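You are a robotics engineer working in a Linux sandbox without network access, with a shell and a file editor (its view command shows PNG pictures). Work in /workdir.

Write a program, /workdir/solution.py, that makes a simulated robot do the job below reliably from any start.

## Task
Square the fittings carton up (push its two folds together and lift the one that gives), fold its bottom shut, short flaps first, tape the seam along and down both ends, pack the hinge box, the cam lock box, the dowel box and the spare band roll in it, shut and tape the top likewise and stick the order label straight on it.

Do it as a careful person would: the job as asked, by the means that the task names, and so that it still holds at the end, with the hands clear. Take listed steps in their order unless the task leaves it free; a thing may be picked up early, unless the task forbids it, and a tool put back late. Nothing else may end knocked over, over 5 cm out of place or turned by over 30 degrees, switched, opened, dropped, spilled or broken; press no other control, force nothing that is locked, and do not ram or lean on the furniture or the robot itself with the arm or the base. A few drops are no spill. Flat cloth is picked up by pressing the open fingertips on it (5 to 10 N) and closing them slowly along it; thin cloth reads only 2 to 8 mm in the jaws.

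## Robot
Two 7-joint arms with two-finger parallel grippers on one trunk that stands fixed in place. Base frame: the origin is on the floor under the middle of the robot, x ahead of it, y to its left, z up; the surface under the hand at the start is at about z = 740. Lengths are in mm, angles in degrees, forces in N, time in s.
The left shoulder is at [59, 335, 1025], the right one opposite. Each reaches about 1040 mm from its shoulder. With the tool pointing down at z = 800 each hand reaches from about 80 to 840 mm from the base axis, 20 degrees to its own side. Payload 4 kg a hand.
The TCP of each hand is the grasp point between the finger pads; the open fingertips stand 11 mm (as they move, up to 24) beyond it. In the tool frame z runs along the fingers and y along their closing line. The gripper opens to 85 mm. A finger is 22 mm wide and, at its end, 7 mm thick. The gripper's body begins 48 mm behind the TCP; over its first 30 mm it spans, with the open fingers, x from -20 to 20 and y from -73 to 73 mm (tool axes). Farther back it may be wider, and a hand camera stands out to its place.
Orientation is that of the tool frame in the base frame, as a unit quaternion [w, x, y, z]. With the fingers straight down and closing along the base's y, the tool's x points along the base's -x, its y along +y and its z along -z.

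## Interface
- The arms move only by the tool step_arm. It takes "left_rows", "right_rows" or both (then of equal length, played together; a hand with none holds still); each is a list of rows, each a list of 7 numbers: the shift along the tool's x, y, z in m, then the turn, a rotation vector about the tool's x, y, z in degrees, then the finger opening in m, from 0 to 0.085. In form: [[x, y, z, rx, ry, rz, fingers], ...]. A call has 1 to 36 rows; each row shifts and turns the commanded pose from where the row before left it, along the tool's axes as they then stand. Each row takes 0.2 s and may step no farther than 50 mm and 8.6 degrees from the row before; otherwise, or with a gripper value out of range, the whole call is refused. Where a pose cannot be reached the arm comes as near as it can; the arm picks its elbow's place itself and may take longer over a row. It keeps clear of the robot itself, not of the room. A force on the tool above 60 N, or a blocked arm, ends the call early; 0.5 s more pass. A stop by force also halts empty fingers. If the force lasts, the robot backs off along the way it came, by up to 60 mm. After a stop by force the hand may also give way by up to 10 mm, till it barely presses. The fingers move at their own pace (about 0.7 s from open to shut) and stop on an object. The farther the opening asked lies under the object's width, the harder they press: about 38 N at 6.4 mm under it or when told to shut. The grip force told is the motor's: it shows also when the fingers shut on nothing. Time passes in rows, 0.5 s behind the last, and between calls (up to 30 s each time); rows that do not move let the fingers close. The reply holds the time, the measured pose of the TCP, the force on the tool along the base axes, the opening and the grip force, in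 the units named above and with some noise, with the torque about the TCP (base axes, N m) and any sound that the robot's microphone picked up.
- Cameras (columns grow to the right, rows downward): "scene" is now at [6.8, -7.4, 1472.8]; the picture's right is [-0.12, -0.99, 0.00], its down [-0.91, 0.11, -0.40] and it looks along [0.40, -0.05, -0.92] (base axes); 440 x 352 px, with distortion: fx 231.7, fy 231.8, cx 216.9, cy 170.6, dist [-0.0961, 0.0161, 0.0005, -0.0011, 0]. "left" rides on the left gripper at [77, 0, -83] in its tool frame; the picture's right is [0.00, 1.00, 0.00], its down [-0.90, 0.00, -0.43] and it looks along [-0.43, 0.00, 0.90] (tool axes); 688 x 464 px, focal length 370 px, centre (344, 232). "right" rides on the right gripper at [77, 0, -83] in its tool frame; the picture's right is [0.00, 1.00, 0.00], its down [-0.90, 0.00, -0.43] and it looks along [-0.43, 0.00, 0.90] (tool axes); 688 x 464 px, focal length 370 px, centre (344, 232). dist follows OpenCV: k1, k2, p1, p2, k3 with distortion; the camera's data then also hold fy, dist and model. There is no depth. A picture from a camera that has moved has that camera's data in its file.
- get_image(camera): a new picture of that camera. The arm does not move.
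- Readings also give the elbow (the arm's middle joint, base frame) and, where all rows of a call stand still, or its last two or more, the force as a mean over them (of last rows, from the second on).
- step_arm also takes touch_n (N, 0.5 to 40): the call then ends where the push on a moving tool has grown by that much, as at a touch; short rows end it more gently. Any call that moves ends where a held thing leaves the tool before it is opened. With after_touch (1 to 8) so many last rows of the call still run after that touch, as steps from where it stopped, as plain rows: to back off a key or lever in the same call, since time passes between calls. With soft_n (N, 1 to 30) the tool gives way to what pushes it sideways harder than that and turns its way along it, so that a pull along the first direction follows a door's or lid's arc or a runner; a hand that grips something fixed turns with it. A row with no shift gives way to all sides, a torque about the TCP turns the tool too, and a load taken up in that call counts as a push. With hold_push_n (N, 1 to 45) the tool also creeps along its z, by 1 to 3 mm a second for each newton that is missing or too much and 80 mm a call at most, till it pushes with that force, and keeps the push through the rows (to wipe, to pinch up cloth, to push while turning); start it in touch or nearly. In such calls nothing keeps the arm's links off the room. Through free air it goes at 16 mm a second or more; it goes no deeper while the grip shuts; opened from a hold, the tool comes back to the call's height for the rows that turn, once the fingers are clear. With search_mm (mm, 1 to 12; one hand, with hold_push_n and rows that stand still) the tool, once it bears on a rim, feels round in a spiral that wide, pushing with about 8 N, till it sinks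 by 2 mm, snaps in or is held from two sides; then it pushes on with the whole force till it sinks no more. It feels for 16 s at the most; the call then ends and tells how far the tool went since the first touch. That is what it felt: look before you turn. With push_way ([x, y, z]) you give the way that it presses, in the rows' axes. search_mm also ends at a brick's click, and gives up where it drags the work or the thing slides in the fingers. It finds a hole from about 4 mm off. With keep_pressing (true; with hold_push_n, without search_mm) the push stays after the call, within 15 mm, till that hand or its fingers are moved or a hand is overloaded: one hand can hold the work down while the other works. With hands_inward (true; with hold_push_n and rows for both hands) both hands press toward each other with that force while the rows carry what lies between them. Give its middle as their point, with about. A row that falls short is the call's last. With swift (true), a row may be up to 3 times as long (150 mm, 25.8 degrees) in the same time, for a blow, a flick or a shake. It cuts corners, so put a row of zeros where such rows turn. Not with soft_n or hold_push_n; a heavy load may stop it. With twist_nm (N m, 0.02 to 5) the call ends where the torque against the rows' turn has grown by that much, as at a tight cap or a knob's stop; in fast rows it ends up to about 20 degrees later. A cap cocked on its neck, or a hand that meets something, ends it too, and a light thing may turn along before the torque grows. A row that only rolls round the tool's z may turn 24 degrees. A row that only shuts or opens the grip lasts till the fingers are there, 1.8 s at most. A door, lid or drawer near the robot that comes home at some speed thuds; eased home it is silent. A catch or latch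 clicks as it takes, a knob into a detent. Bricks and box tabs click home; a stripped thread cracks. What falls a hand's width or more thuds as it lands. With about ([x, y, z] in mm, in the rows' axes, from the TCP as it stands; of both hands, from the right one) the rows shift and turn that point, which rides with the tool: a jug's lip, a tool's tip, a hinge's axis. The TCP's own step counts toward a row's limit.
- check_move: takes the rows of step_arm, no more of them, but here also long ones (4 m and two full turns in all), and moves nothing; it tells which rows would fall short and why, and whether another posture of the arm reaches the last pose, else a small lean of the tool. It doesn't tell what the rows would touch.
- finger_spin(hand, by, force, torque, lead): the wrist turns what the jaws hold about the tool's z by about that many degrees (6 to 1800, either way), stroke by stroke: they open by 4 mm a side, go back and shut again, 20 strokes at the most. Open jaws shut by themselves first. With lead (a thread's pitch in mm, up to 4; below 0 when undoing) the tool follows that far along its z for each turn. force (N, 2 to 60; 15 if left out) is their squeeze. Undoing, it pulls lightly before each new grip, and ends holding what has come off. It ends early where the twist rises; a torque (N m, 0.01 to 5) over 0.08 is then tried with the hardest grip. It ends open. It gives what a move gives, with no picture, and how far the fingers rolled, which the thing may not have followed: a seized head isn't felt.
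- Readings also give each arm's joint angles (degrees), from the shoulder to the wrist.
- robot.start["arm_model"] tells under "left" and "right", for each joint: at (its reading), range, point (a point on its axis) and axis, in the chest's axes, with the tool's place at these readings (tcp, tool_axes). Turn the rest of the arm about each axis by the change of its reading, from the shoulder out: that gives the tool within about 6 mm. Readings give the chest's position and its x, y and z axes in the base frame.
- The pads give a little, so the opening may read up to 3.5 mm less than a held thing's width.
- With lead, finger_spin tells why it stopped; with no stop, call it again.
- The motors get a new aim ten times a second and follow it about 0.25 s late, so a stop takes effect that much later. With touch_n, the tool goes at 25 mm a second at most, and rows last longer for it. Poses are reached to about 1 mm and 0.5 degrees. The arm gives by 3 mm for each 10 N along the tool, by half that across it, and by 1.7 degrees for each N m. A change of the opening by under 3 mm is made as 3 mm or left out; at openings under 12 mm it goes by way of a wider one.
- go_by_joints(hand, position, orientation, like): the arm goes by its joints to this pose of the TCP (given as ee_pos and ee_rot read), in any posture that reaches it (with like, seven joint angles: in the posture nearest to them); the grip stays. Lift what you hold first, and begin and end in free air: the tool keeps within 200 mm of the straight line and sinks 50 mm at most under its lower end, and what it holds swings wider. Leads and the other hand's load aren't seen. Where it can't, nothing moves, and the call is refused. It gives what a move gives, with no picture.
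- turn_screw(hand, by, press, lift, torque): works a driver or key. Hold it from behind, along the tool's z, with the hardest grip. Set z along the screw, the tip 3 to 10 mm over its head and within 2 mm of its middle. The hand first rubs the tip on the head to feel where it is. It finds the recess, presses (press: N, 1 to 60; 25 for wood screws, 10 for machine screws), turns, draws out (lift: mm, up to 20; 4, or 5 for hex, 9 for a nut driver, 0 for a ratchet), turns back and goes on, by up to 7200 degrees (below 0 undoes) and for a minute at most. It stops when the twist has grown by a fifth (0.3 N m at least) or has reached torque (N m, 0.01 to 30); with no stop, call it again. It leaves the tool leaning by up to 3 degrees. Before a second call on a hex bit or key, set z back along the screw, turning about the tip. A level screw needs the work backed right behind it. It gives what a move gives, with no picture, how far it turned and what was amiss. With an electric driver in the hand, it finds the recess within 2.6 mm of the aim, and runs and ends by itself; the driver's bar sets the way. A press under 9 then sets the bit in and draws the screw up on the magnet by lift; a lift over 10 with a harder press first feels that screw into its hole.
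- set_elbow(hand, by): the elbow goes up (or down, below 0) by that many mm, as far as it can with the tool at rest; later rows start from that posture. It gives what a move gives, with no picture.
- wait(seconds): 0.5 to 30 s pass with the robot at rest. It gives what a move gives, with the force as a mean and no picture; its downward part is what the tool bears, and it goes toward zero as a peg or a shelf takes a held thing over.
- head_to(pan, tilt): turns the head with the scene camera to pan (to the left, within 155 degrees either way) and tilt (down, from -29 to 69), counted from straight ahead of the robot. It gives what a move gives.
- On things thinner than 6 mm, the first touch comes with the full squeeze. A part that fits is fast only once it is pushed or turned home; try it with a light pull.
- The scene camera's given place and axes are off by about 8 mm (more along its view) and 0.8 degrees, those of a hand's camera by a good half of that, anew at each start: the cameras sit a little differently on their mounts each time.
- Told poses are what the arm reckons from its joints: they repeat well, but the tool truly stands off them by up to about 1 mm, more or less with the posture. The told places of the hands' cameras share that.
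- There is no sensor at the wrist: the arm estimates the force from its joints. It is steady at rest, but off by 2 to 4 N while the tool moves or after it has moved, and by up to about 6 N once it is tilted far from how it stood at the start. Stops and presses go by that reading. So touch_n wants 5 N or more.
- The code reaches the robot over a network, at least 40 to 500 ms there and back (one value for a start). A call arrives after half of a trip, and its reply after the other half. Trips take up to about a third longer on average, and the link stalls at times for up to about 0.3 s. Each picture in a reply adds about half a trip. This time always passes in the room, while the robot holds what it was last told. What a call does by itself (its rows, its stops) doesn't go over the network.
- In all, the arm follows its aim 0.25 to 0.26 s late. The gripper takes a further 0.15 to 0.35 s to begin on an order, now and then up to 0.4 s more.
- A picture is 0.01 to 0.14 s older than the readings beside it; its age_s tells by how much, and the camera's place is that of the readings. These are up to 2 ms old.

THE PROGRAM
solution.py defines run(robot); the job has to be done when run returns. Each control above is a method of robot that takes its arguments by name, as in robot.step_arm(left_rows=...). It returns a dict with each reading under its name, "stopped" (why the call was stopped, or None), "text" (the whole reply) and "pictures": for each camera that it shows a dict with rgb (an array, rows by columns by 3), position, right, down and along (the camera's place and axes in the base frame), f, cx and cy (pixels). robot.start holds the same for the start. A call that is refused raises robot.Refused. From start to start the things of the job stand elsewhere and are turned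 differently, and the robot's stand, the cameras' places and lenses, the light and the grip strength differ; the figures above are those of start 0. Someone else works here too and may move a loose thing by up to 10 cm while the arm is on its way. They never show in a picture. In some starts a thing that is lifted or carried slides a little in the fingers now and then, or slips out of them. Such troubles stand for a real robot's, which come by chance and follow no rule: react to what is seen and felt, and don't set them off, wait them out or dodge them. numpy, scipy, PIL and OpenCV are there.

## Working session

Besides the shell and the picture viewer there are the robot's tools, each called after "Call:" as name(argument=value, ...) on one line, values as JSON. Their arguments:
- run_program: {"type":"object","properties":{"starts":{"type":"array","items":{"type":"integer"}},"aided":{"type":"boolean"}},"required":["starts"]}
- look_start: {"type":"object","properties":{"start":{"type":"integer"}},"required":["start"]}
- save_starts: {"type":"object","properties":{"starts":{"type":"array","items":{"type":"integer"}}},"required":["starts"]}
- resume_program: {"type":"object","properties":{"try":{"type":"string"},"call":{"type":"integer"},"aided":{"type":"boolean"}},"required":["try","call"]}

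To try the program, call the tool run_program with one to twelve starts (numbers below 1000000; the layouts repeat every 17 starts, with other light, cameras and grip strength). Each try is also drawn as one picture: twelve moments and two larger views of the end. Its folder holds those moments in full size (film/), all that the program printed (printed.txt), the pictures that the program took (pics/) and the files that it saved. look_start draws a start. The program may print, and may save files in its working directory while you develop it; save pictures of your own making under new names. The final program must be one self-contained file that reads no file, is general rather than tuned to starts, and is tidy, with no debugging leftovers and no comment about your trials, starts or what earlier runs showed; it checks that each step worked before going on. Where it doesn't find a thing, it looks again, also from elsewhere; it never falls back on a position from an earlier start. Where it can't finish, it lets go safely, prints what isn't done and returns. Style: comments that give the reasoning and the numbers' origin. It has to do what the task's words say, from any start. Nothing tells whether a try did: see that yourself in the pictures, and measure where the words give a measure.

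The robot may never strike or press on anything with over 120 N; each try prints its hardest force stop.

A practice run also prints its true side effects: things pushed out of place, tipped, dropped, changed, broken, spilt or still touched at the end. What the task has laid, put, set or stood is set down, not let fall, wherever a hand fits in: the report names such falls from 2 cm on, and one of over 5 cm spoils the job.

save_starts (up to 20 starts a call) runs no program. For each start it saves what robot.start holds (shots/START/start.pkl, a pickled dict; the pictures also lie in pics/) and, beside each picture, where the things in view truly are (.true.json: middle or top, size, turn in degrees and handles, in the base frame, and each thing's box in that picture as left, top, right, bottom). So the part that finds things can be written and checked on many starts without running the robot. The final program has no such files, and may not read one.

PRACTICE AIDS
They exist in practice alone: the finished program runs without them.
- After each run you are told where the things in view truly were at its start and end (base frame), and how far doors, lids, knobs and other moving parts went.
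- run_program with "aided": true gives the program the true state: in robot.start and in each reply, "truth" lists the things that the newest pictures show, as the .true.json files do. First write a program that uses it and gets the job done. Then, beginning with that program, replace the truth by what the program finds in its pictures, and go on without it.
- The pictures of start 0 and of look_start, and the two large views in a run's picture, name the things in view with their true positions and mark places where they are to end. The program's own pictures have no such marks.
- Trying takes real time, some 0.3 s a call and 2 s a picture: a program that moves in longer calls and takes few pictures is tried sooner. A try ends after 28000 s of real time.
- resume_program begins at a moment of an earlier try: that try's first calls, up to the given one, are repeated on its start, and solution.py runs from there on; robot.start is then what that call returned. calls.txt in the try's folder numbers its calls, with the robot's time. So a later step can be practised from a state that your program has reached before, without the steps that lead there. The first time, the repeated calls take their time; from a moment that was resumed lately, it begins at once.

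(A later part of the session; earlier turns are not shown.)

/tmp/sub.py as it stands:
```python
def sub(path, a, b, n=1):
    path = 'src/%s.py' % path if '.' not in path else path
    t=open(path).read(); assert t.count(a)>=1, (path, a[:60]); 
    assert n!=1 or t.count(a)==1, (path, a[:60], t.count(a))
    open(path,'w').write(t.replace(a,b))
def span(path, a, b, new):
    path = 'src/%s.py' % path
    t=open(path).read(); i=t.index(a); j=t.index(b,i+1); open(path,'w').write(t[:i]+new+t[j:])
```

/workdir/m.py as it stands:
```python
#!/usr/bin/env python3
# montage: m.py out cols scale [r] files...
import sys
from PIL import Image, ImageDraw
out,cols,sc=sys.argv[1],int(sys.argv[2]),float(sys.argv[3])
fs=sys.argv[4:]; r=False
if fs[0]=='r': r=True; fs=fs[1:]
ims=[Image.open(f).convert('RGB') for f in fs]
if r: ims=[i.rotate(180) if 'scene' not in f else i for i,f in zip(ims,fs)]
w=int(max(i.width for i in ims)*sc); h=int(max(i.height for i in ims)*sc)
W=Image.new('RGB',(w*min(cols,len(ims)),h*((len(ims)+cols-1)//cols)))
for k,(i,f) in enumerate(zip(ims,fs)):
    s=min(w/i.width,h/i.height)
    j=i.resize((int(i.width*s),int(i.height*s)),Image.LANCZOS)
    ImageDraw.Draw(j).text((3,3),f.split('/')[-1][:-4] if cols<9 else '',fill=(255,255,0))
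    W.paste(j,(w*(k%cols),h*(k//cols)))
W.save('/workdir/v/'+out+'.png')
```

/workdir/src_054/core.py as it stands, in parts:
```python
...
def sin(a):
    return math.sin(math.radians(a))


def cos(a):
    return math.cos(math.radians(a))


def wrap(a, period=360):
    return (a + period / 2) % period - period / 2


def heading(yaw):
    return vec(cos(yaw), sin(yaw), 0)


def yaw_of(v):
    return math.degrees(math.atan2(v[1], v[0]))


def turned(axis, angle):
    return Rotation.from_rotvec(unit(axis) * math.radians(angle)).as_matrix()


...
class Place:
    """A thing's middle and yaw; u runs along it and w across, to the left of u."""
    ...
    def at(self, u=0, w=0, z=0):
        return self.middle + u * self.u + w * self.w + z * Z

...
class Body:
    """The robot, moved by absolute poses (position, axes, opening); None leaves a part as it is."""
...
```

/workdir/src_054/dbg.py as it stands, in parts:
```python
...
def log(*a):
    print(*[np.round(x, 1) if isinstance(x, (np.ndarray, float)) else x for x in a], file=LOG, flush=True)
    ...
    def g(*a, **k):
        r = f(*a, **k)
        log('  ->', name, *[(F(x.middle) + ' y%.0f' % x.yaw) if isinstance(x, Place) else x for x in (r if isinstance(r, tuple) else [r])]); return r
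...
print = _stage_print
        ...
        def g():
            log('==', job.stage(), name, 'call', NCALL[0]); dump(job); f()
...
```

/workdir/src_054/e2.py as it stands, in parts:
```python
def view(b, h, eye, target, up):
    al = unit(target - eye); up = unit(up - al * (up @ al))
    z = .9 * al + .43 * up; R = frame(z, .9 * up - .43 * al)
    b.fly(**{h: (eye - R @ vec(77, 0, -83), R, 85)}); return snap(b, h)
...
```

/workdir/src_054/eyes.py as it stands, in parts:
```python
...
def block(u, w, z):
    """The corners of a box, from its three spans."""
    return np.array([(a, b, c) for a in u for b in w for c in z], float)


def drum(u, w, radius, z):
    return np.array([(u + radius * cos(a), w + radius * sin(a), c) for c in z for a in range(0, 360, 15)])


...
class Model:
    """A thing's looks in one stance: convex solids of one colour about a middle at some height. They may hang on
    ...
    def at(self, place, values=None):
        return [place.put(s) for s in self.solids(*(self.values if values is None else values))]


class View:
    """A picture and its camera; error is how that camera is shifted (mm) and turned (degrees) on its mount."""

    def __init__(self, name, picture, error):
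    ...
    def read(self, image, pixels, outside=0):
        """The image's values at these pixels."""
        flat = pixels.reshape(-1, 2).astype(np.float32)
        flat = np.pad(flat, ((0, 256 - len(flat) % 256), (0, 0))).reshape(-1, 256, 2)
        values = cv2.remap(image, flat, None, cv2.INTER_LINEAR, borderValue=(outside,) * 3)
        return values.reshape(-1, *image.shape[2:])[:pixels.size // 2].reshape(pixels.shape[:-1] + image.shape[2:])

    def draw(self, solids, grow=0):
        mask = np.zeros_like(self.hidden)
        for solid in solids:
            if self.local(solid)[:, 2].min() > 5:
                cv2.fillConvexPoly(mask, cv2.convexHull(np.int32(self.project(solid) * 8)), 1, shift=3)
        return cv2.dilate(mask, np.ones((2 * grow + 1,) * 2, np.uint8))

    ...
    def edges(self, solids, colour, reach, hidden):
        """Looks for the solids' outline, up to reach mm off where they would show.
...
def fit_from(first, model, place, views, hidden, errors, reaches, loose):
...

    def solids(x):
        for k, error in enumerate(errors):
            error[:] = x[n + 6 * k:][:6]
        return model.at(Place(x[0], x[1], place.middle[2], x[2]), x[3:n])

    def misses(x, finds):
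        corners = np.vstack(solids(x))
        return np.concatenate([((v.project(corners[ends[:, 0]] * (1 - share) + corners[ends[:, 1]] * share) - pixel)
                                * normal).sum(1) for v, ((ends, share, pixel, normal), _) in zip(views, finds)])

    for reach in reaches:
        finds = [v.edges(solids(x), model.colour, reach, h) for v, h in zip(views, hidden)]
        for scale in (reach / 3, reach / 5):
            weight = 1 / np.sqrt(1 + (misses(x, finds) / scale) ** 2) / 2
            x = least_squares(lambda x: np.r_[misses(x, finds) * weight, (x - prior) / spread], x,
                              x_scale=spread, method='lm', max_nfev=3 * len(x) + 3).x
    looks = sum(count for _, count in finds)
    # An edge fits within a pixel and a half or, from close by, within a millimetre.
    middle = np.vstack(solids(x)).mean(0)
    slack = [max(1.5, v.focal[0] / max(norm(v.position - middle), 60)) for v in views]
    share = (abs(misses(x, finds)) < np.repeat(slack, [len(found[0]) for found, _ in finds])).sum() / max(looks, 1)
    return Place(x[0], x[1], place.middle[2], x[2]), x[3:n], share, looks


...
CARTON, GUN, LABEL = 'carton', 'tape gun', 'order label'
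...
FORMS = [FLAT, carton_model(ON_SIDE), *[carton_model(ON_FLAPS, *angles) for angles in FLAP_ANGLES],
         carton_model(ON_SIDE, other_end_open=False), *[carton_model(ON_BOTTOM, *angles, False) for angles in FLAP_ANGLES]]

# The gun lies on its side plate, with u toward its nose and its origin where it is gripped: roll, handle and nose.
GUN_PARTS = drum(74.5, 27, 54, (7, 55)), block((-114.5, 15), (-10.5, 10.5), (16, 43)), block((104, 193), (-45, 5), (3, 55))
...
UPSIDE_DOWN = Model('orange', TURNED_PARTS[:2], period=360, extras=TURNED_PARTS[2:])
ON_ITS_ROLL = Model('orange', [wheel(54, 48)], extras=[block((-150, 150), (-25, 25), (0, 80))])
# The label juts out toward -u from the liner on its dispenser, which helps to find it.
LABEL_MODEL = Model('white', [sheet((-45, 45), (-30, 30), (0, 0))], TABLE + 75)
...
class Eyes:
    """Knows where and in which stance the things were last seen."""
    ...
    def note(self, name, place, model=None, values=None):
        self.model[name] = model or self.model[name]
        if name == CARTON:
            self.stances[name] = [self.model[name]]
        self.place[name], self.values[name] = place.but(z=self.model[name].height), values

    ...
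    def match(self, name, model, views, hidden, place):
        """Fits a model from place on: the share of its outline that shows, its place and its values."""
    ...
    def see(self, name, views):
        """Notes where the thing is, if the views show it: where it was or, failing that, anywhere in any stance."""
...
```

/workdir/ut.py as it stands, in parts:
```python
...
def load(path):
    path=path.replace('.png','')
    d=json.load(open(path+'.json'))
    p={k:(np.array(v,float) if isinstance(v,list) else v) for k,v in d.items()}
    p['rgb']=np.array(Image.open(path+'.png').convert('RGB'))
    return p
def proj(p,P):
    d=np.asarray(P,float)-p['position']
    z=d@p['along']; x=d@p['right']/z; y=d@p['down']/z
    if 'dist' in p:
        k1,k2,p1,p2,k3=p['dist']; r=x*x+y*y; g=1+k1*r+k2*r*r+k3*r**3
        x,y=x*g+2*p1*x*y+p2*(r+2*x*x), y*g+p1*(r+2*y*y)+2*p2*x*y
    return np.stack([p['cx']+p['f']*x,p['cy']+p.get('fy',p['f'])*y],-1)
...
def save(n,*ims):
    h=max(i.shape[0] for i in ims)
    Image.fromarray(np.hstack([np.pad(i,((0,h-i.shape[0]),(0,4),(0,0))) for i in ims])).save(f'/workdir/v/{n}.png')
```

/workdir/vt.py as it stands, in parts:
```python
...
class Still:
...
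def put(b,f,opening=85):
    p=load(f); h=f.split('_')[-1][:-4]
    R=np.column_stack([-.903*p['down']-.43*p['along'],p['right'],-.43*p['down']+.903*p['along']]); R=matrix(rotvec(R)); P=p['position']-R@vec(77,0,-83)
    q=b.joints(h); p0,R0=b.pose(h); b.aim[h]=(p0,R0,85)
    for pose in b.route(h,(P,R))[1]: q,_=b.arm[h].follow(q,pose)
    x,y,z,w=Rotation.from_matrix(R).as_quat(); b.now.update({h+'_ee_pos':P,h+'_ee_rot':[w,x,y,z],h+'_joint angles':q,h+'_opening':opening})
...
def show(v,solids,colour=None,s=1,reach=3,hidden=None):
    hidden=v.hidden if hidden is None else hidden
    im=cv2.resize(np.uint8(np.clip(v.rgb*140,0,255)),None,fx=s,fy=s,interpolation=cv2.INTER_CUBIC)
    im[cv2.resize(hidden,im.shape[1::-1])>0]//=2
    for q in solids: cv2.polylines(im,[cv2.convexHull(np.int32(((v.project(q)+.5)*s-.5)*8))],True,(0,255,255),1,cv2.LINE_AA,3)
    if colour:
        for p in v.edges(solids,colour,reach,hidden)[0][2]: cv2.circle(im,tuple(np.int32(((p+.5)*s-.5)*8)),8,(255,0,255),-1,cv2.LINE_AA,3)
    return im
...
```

View /workdir/v/a.png

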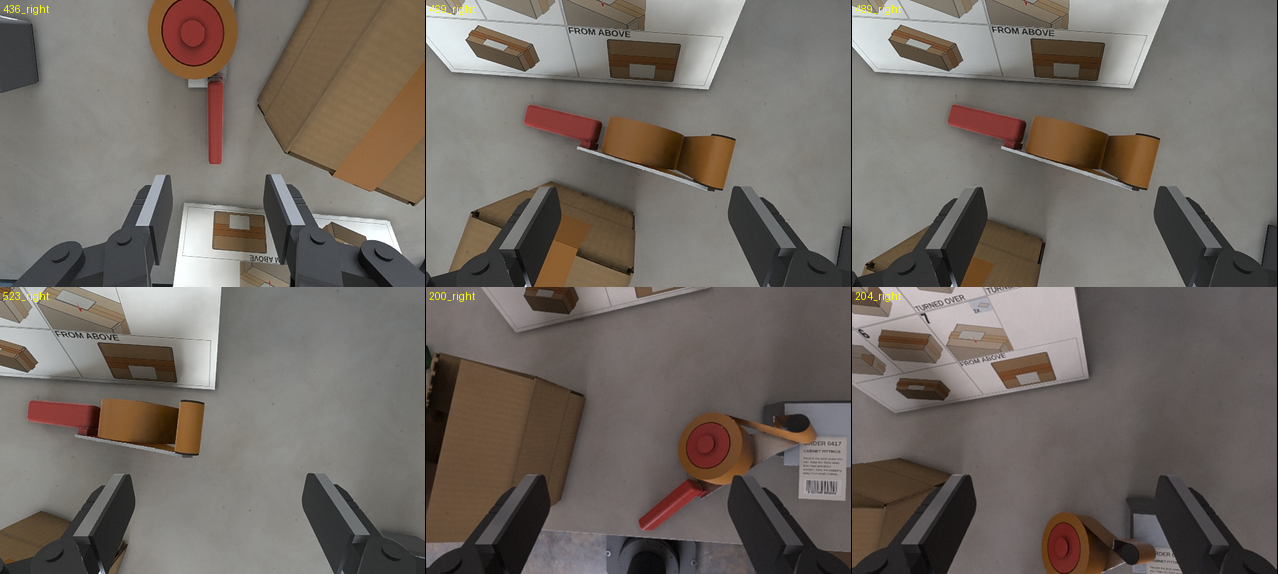

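```bash
cd /workdir && cat > t9.py <<'E'
from vt import *
import ut
def rect(f, g, z, flip=False):
    p=load(f); us=np.arange(-130,215,.4); ws=np.arange(95,-65,-.4)
    U,W=np.meshgrid(us,ws); P=g.put(np.stack([U,W*(-1 if flip else 1),np.full_like(U,z)],-1))
    uv=ut.proj(p,P).astype(np.float32); im=cv2.remap(p['rgb'],uv[...,0],uv[...,1],cv2.INTER_CUBIC); o=im.copy()
    for u in range(-120,215,20): cv2.line(o,(int((u+130)/.4),0),(int((u+130)/.4),999),(0,255,255),1); cv2.putText(im,str(u),(int((u+130)/.4),10),0,.35,(255,255,0))
    for w in range(-60,95,20): cv2.line(o,(0,int((95-w)/.4)),(999,int((95-w)/.4)),(0,255,255),1); cv2.putText(im,str(w),(0,int((95-w)/.4)),0,.35,(255,255,0))
    return cv2.addWeighted(im,.85,o,.15,0)
E
grep -n "see tape g True" runs/052_start6/log.txt runs/053_start6/log.txt | cut -c1-150 | head -20; ./m.py a 3 .62 runs/050_start6/pics/{284,289,291,294,308,312}_right.png
```

```text
runs/052_start6/log.txt:11:  see tape g True l+r+s sh [63 18 5 3 12 8 44 15 34 23 22 19] [680 -163 740] y-7.5    err [-1 4] -2.5 cpu 2.7
runs/052_start6/log.txt:25:  see tape g True r sh [92 92 49 6 7 43 24 5 7 47 16 20 16 13 2 [681 -167 740] y-4.8   moved [1 -4] 3 err [0 0] 0.2 cpu 0.5
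runs/052_start6/log.txt:27:  see tape g True r sh [97 6 97 9 7 7 6 3 6 45 16 16 12 22 9] [681 -167 740] y-4.8   moved [0 0] -0 err [0 0] 0.2 cpu 0.5
runs/052_start6/log.txt:29:  see tape g True r sh [92 4 6 4 11 5 11 12 10 39 12 8 15 3 4] [680 -167 740] y-4.8   moved [-1 -0] 0 err [-0 0] 0.2 cpu 0.
runs/052_start6/log.txt:54:  see tape g True r sh [95] [573 -193 740] y5.4   moved [-1 2] 0  cpu 0.0
runs/052_start6/log.txt:56:  see tape g True r sh [85] [572 -194 740] y5.6   moved [-0 -0] 0 err [-0 0] 0.6 cpu 0.0
runs/052_start6/log.txt:82:  see tape g True l+r+s sh [22 7 48 12 11 58 58 4 18 15 24 13] [441 -266 740] y-271.1     cpu 1.6
runs/052_start6/log.txt:90:  see tape g True r sh [53 11 9 4 9 37 19 14 8 7 15 14 9 22 5] [434 -266 740] y-272.4   moved [-7 0] -1 err [-38 2] -0.4 cp
runs/052_start6/log.txt:92:  see tape g True r sh [56 9 5 17 7 37 17 11 5 5 31 24 13 20 20 [432 -267 740] y-273.5   moved [-2 -1] -1 err [-37 2] -0.5 
runs/052_start6/log.txt:97:  see tape g True r sh [59 5 13 7 17 37 14 13 11 10 26 20 20 19 [429 -268 740] y-274.7   moved [-4 -1] -1 err [-37 2] -0.7 
runs/052_start6/log.txt:114:  see tape g True l+r+s sh [54 31 7 12 8 23 13 4 4 9 15 20 22 18 20 [425 -268 740] y-277.5   moved [-3 0] -3  cpu 1.6
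runs/052_start6/log.txt:117:  see tape g True r sh [51 5 9 5 6 34 16 9 8 11 18 13 9 6 18] [428 -266 740] y-275.0   moved [3 1] 2 err [-37 4] -0.0 cpu 
runs/052_start6/log.txt:119:  see tape g True r sh [57 12 5 17 9 37 16 20 11 7 23 26 7 29 0 [429 -268 740] y-275.1   moved [1 -2] -0 err [-36 3] -0.1 
runs/052_start6/log.txt:124:  see tape g True r sh [58 10 4 18 7 37 17 16 7 11 24 16 8 13 0 [429 -268 740] y-275.1   moved [-0 0] -0 err [-36 3] -0.1 
runs/052_start6/log.txt:141:  see tape g True l+r+s sh [55 47 7 12 11 20 9 3 8 5 15 18 24 19 23 [425 -267 740] y-277.8   moved [-4 0] -3  cpu 1.6
runs/052_start6/log.txt:148:  see tape g True r sh [52 9 9 5 6 35 13 15 11 9 15 14 4 14 19] [429 -267 740] y-275.5   moved [3 1] 2 err [-36 4] -0.5 cp
runs/052_start6/log.txt:150:  see tape g True r sh [56 5 10 12 12 37 17 11 7 8 22 27 29 8 0 [429 -268 740] y-275.5   moved [1 -1] -0 err [-36 3] -0.5 
runs/052_start6/log.txt:155:  see tape g True r sh [57 6 12 18 9 37 16 8 7 4 10 13 13 22 0] [429 -268 740] y-275.5   moved [0 -0] -0 err [-36 3] -0.5 
runs/052_start6/log.txt:172:  see tape g True l+r+s sh [56 47 8 11 7 23 10 7 2 8 17 18 25 18 20 [425 -267 740] y-278.0   moved [-4 0] -2  cpu 1.3
runs/052_start6/log.txt:179:  see tape g True r sh [52 9 7 4 8 36 16 8 2 10 14 14 5 16 21] [428 -266 740] y-275.7   moved [3 1] 2 err [-37 4] -0.7 cpu
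```

View /workdir/v/a.png

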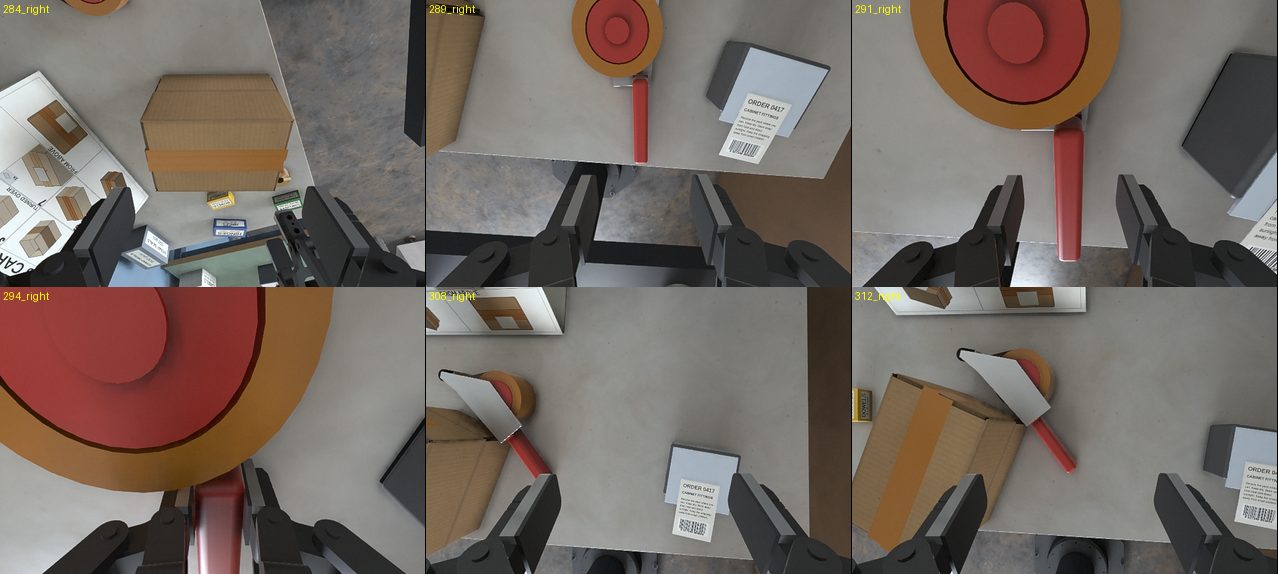

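```bash
cd /workdir && tail -1 runs/050_start6/log.txt; tail -1 runs/053_start6/log.txt; cat >> t9.py <<'E'
def setup(run, n):
    b=Body(Still(n)); e=Eyes(b)
    t=open(f'runs/{run}/log.txt').read().strip().split('\n')[-1]
    m=re.match(r'table (\S+) (\S+) (\S+) (\[.*\]) (\{.*)',t); e.front,e.right,e.left=map(int,m.groups()[:3]); e.leaflet=eval(m[4]); 
    for k,v in eval(m[5]).items(): e.error[k][:]=v
    return b,e
def views(b,e,run,*ks):
    fs=[glob.glob(f'runs/{run}/pics/{k:03d}_*.png')[0] for k in ks]; out=[]
    for f in fs:
        if 'scene' not in f: put(b,f)
        out.append(mk(e,f))
    return out
if __name__=='__main__':
    b,e=setup('050_start6',6); vs=views(b,e,'050_start6',311,312,313); e.stances[GUN]=[UPSIDE_DOWN]; e.model[GUN]=UPSIDE_DOWN
    print(e.see(GUN,vs), e.place[GUN].middle, e.place[GUN].yaw); g=e.place[GUN]; g=Place(*g.at(30),g.yaw)
    a=rect('runs/050_start6/pics/312_right.png',g,58,True)
    b,e=setup('054_start2',2); vs=views(b,e,'054_start2',18); print(vs[0].file, e.see(GUN,vs)); c=rect(vs[0].file,e.place[GUN],55)
    from PIL import Image; Image.fromarray(np.vstack([a,c])).save('v/a.png')
E
ls runs/054_start2/pics | head -40 | tr '\n' ' '; python3 t9.py
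```

```text
table 438 -540 644 [(np.float64(879.05), np.float64(-97.0)), (np.float64(900.55), np.float64(333.0))] {'scene': [-2.8, -3.7, -0.8, 0.5, -0.5, 0.1], 'left': [-0.6, 2.1, -10.3, 0.2, 0.3, -0.1], 'right': [-1.6, 1.0, 3.9, -0.1, -0.3, 0.1]}
table 438 -540 644 [(879.05, -97.0), (900.55, 333.0)] {'scene': [-2.8, -3.7, -0.8, 0.5, -0.5, 0.1], 'left': [-0.6, 2.1, -10.3, 0.2, 0.3, -0.1], 'right': [-1.6, 1.0, 3.9, -0.1, -0.3, 0.1]}
000_left.json 000_left.png 000_right.json 000_right.png 000_scene.json 000_scene.png 008_scene.json 008_scene.png 010_left.json 010_left.png 011_right.json 011_right.png 014_left.json 014_left.png 015_right.json 015_right.png 018_left.json 018_left.png 019_right.json 019_right.png 020_scene.json 020_scene.png 023_right.json 023_right.png 027_left.json 027_left.png 030_left.json 030_left.png 047_left.json 047_left.png 050_left.json 050_left.png 066_left.json 066_left.png 067_right.json 067_right.png 068_scene.json 068_scene.png 070_left.json 070_left.png Traceback (most recent call last):
  File "/workdir/t9.py", line 24, in <module>
    print(e.see(GUN,vs), e.place[GUN].middle, e.place[GUN].yaw); g=e.place[GUN]; g=Place(*g.at(30),g.yaw)
                         ~~~~~~~^^^^^
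KeyError: 'tape gun'
```

```bash
cd /workdir && cat sub.py; grep -n "see carton" runs/050_start6/log.txt | sed -n 12,22p | cut -c1-110; cat > t10.py <<'E'
from t9 import *
b,e=setup('050_start6',6); vs=views(b,e,'050_start6',311,312,313)
e.note(CARTON,Place(577,151,864,-25),FORMS[5]); print(e.see(CARTON,vs),e.place[CARTON].middle,e.place[CARTON].yaw)
e.stances[GUN]=[UPSIDE_DOWN]; e.model[GUN]=UPSIDE_DOWN
print(e.see(GUN,vs), e.place[GUN].middle, e.place[GUN].yaw); g=e.place[GUN]; g=Place(*g.at(30),g.yaw)
a=rect('runs/050_start6/pics/312_right.png',g,58,True)
b,e=setup('054_start2',2); vs=views(b,e,'054_start2',23); print(vs[0].file, e.see(GUN,vs)); c=rect(vs[0].file,e.place[GUN],55)
from PIL import Image; Image.fromarray(np.vstack([a,c])).save('v/a.png')
E
python3 t10.py
```

```text
def sub(path, a, b, n=1):
    path = 'src/%s.py' % path if '.' not in path else path
    t=open(path).read(); assert t.count(a)>=1, (path, a[:60]); 
    assert n!=1 or t.count(a)==1, (path, a[:60], t.count(a))
    open(path,'w').write(t.replace(a,b))
def span(path, a, b, new):
    path = 'src/%s.py' % path
    t=open(path).read(); i=t.index(a); j=t.index(b,i+1); open(path,'w').write(t[:i]+new+t[j:])
115:  see carton True s sh [95] [603 139 864] y-47.5 form 3 [1 78 78 0 0] moved [1 -2] -1 err [1 -3] -0.5 cpu 
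123:  see carton True l+r+s sh [65 67 14 9 15] [585 140 864] y-24.9 form 3 [1 78 78 -1 2] moved [-1 0] 0 err [
140:  see carton True l+r+s sh [75] [584 139 864] y-24.5 form 4 [2 82 74 55 52] moved [-1 -2] 0 err [1 1] 0.5 
203:  see carton True l+r+s sh [79 39 45 10 57 14 14 76 5 82] [622 136 864] y-13.6 form 5 [3 90 90 90 90] move
222:  see carton True l+s sh [73] [624 136 864] y-13.6 form 5 [1 90 90 90 90] moved [2 0] -0 err [-0 -1] 0.4 c
225:  see carton True l+r+s sh [79] [625 135 864] y-13.7 form 5 [0 90 90 90 90] moved [1 -1] -0 err [1 -2] 0.3
228:  see carton True s sh [81] [626 132 864] y-14.1 form 5 [1 90 90 90 90] moved [1 -3] -0 err [2 -5] -0.1 cp
237:  see carton True l+r+s sh [79] [585 141 864] y-24.3 form 5 [1 90 90 90 90] moved [-1 1] 1 err [1 -0] 0.7 
261:  see carton True l+r+s sh [72 15 9 16 7 13 18 17 48 30] [586 141 864] y-23.2 form 5 [-0 90 90 90 90] move
281:  see carton True l+s sh [76] [584 142 864] y-23.3 form 5 [1 90 90 90 90] moved [-2 1] -0 err [0 -0] 0.7 c
287:  see carton True l+r+s sh [76] [585 143 864] y-23.0 form 5 [2 90 90 90 90] moved [1 1] 0 err [1 1] 1.0 cp
True [584.15323387 141.71866868 864.        ] -23.208420383100147Traceback (most recent call last):
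  File "/workdir/t10.py", line 5, in <module>
    print(e.see(GUN,vs), e.place[GUN].middle, e.place[GUN].yaw); g=e.place[GUN]; g=Place(*g.at(30),g.yaw)
                         ~~~~~~~^^^^^
KeyError: 'tape gun'
```

View /workdir/v/a.png

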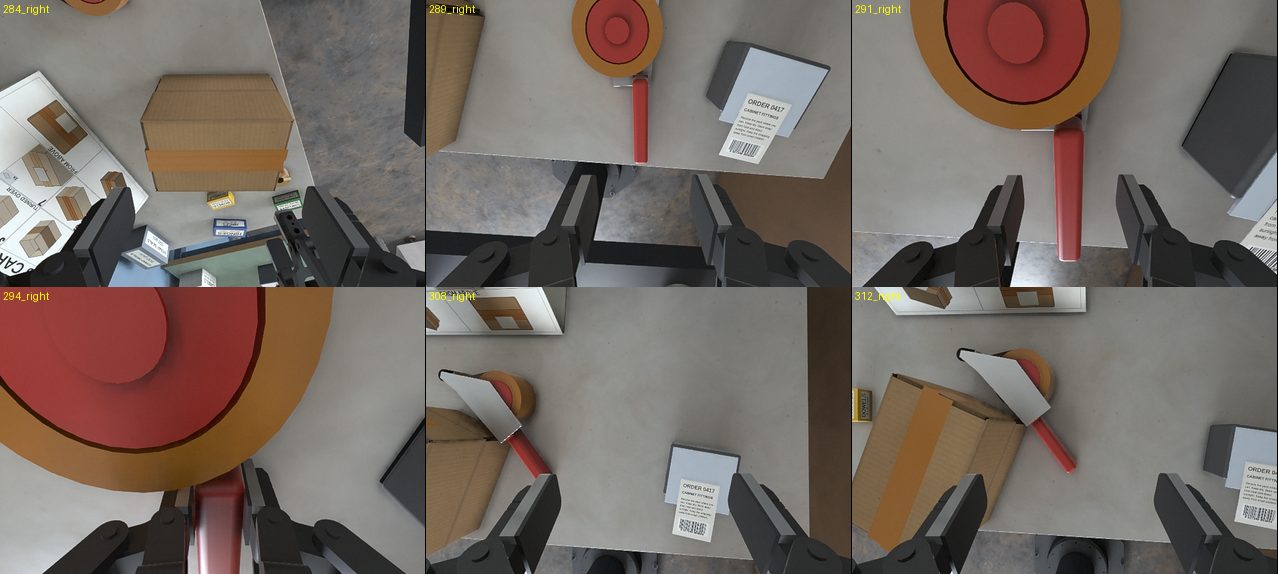

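```bash
cd /workdir && cat > t10.py <<'E'
from t9 import *
p=load('runs/050_start6/pics/312_right.png'); a,c=ut.atz(p,356,293,782),ut.atz(p,300,215,782); yaw=yaw_of(c-a); g=Place(*(a+114.5*heading(yaw))[:2],740,yaw); print(g.middle,yaw)
a=rect('runs/050_start6/pics/312_right.png',g,58,True)
b,e=setup('054_start2',2); vs=views(b,e,'054_start2',23); print(vs[0].file, e.see(GUN,vs)); c=rect(vs[0].file,e.place[GUN],55)
from PIL import Image; Image.fromarray(np.vstack([a,c])).save('v/a.png')
E
python3 t10.py
```

```text
[663.23989297  -2.11884386 740.        ] 36.197621531080934
runs/054_start2/pics/023_right.png True
```

View /workdir/v/a.png

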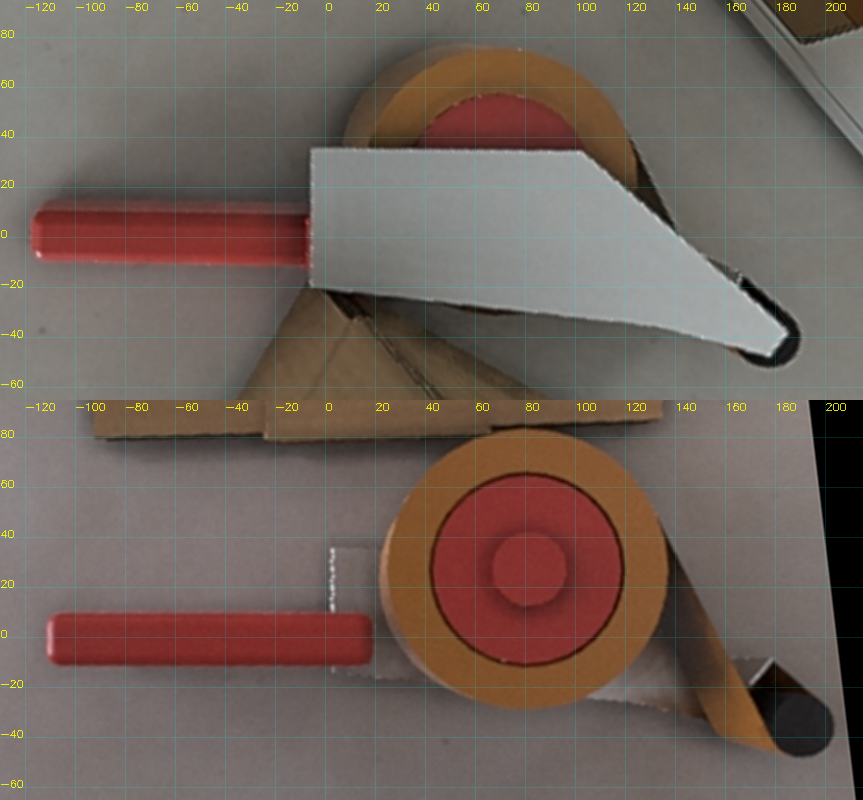

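```bash
cd /workdir && cat > ed.py <<'E'
from sub import *
sub('eyes', '''def drum(u, w, radius, z):
    return np.array([(u + radius * cos(a), w + radius * sin(a), c) for c in z for a in range(0, 360, 15)])
''', '''def prism(outline, z):
    return np.array([(u, w, c) for c in z for u, w in outline], float)


def drum(u, w, radius, z):
    return prism([(u + radius * cos(a), w + radius * sin(a)) for a in range(0, 360, 15)], z)
''')
sub('eyes', """    'blue':""", """    'red': (lambda a, b, v: (a > .2) & (b < .3 * a), (1, -1, 0)),
    'blue':""")
sub('eyes', '''        return [place.put(s) for s in self.solids(*(self.values if values is None else values))]
''', '''        return [place.put(s) for s in self.solids(*(self.values if values is None else values))]

    def hides(self, view, place, values):
        """The pixels in which it hides its own coloured parts."""
        return 0
''')
span('eyes', '''    def solids(x):
        for k, error''', '''    def misses(x, finds)''', '''    def stance(x):
        return Place(x[0], x[1], place.middle[2], x[2]), x[3:n]

    def solids(x):
        for k, error in enumerate(errors):
            error[:] = x[n + 6 * k:][:6]
        return model.at(*stance(x))

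''')
sub('eyes', "finds = [v.edges(solids(x), model.colour, reach, h) for v, h in zip(views, hidden)]", "finds = [v.edges(solids(x), model.colour, reach, h | model.hides(v, *stance(x))) for v, h in zip(views, hidden)]")
sub('eyes', "    return Place(x[0], x[1], place.middle[2], x[2]), x[3:n], share, looks", "    return *stance(x), share, looks")
span('eyes', "# The gun lies on its side plate", "# The label juts", '''# The gun lies on its side plate, with u toward its nose and its origin under the place where it is gripped.
ROLL, HANDLE = drum(74.5, 27, 54, (7, 55)), block((-114.5, 15), (-10.5, 10.5), (16, 43))
FREE_TAPE, NOSE = prism(((124, 48), (156, -35)), (7, 55)), drum(178, -30, 16, (0, 58))
PLATE = prism(((-3, -17), (-3, 40), (110, 41), (192, -33), (183, -44)), (2,))
GUN_MODEL = Model('orange', [ROLL, HANDLE], period=360, extras=[FREE_TAPE, NOSE])
HANDLE_AXIS = 29.5


class FallenGun(Model):
    """The gun as it may lie or lean after a fall: by the height of its handle, its pitch, and its roll about the handle."""

    def __init__(self, height, pitch, roll, spread=(12, 12, 18)):
        super().__init__(GUN_MODEL.colour, lambda *values: self.turn([ROLL, HANDLE, FREE_TAPE], *values), period=360,
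                         values=(height, pitch, roll), spread=spread, extras=self.turn([NOSE, PLATE], height, pitch, roll))

    @staticmethod
    def turn(parts, height, pitch, roll):
        return [(part - HANDLE_AXIS * Z) @ (turned(Y, pitch) @ turned(X, roll)).T + height * Z for part in parts]

    def hides(self, view, place, values):
        plate, (foot, top) = (place.put(part) for part in self.turn([PLATE, prism([(75, 0)], (2, 3))], *values))
        return view.draw([plate], 2) if (view.position - foot) @ (top - foot) < 0 else 0


FALLEN = [FallenGun(-np.vstack(FallenGun.turn([ROLL, HANDLE, NOSE], 0, pitch, roll))[:, 2].min(), pitch, roll)
          for pitch in (-20, 0, 20) for roll in range(0, 360, 45)]
''')
E
python3 ed.py; cat > t10.py <<'E'
from t9 import *
from PIL import Image
cases=[('050_start6',6,(311,312,313),(585,142,864,-23,5)),('050_start6',6,(307,308,309),(585,142,864,-23,5)),('054_start2',2,(195,196,197),(615,158,864,-15,4)),('054_start2',2,(199,200,201),(615,158,864,-15,4)),
 ('053_start6',6,(453,454,455),(570,150,864,-28,5)),('053_start6',6,(457,458,459),(570,150,864,-28,5)),('053_start6',6,(505,506,507),(570,150,864,-28,5)),('053_start6',6,(509,510,511),(570,150,864,-28,5)),('053_start6',6,(389,390,391),(570,150,864,-28,5))]
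ims=[]
for run,n,ks,c in cases[int(sys.argv[1]):int(sys.argv[2])]:
    b,e=setup(run,n); vs=views(b,e,run,*ks); e.note(CARTON,Place(*c[:4]),FORMS[c[4]]); e.see(CARTON,vs)
    e.stances[GUN]=FALLEN; t=time.process_time(); S=[]; m=Eyes.match
    def mm(*a): r=m(e,*a); S.append(r); return r
    e.match=mm; ok=e.see(GUN,vs); S.sort(key=lambda r:-r[0])
    print(run,ks,ok,'%.1f s'%(time.process_time()-t))
    for r in S[:5]: print('    %.2f'%r[0],r[1].middle[:2].round(),round(wrap(r[1].yaw)),r[3].round(),r[2].values.round())
    r=S[0]; ims.append(cv2.resize(show(vs[1],r[2].at(r[1],r[3])+[r[1].put(FallenGun.turn([PLATE],*r[3])[0])]),None,fx=.7,fy=.7))
while len(ims)%3: ims.append(ims[0]*0)
Image.fromarray(np.vstack([np.hstack(ims[i:i+3]) for i in range(0,len(ims),3)])).save('v/a.png')
E
python3 t10.py 0 9
```

```text
050_start6 (311, 312, 313) True 32.6 s
    0.87 [654.   5.] 37 [ 33.  -8. 189.] [ 52. -20. 180.]
    0.86 [654.   5.] 36 [ 32.  -8. 188.] [ 29.   0. 180.]
    0.86 [654.   5.] 36 [ 32.  -8. 188.] [ 52. -20. 180.]
    0.85 [654.   5.] 36 [ 32.  -8. 188.] [ 29.   0. 180.]
    0.78 [654.   4.] 37 [ 34.  -6. 188.] [ 53.   0. 135.]
050_start6 (307, 308, 309) True 26.9 s
    0.72 [657.   4.] 36 [ 26.  -3. 177.] [ 29.   0. 180.]
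    0.44 [578.   7.] 30 [111.  17. 136.] [112.  20. 135.]
    0.38 [549. -35.] 41 [ 77.   6. 255.] [ 81.   0. 270.]
    0.36 [648.   6.] 32 [ 53.  -9. 164.] [ 52. -20. 180.]
    0.35 [657.  49.] -37 [23. -4.  2.] [30.  0.  0.]
054_start2 (195, 196, 197) False 32.7 s
    0.48 [ 536. -147.] -43 [ 65. -10. 317.] [ 73.   0. 315.]
    0.38 [ 539. -149.] -44 [ 69.  -1. 318.] [ 73.   0. 315.]
    0.38 [ 544. -149.] -45 [ 57. -14.  41.] [ 55. -20.  45.]
    0.37 [ 615. -246.] 119 [102.  26. 213.] [101.  20. 225.]
    0.36 [ 644. -258.] 140 [ 51.   6. 150.] [ 53.   0. 135.]
054_start2 (199, 200, 201) True 40.5 s
    0.73 [ 537. -143.] -45 [ 50. -15. 320.] [ 55. -20. 315.]
    0.53 [ 533. -150.] -40 [ 55. -11. 320.] [ 73.   0. 315.]
    0.43 [ 540. -147.] -45 [ 43. -11.   6.] [ 52. -20.   0.]
    0.38 [ 540. -145.] -42 [45. -2. 44.] [53.  0. 45.]
    0.38 [ 639. -251.] 134 [ 48. -12. 186.] [ 52. -20. 180.]
053_start6 (453, 454, 455) True 26.2 s
    0.70 [796. 100.] -103 [ 60. -17. 269.] [ 54. -20. 270.]
    0.68 [796. 100.] -103 [ 61. -17. 269.] [ 81.   0. 270.]
    0.63 [798.  98.] -105 [ 56. -21. 270.] [ 54. -20. 270.]
    0.58 [798.  97.] -103 [ 56. -17. 262.] [ 55. -20. 225.]
    0.48 [916. 104.] -163 [ 79.  17. 173.] [ 93.  20. 180.]
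053_start6 (457, 458, 459) True 29.3 s
    0.59 [794.  98.] -102 [ 64. -15. 269.] [ 75.   0. 225.]
    0.57 [796.  94.] -104 [ 56. -19. 260.] [ 55. -20. 225.]
    0.50 [803.  89.] -100 [ 41. -13. 263.] [ 55. -20. 225.]
    0.50 [798.  87.] -103 [ 51. -17. 269.] [ 54. -20. 270.]
    0.44 [795.  91.] -99 [ 63. -12. 265.] [ 75.   0. 225.]
053_start6 (505, 506, 507) True 29.0 s
    0.74 [822.  92.] -97 [ 53. -21. 269.] [ 54. -20. 270.]
    0.56 [823.  97.] -95 [ 52. -21. 266.] [ 54. -20. 270.]
    0.54 [815.  98.] -92 [ 73.  -9. 268.] [ 81.   0. 270.]
    0.46 [823.  91.] -95 [ 52. -20. 249.] [ 55. -20. 225.]
    0.42 [819.  79.] -97 [ 59. -21. -23.] [ 52. -20.   0.]
053_start6 (509, 510, 511) True 30.4 s
    0.74 [822.  91.] -96 [ 54. -22. 267.] [ 55. -20. 225.]
    0.72 [821.  91.] -96 [ 54. -22. 268.] [ 54. -20. 270.]
    0.66 [821.  78.] -94 [ 57. -17. 267.] [ 55. -20. 225.]
    0.48 [816.  87.] -89 [ 64.  -3. 268.] [ 81.   0. 270.]
    0.46 [926. 170.] -153 [ 91.  25. 176.] [ 93.  20. 180.]
053_start6 (389, 390, 391) True 33.7 s
    0.55 [642. -42.] -176 [29.  1.  1.] [30.  0.  0.]
    0.37 [642. -41.] -177 [ 47. -11.  -2.] [ 52. -20.   0.]
    0.34 [638. -42.] -177 [30.  1. 86.] [46.  0. 90.]
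    0.29 [ 612. -136.] 148 [ 55. -22. 179.] [ 52. -20. 180.]
    0.29 [620. -43.] -175 [ 41. -22.  -0.] [ 52. -20.   0.]
```

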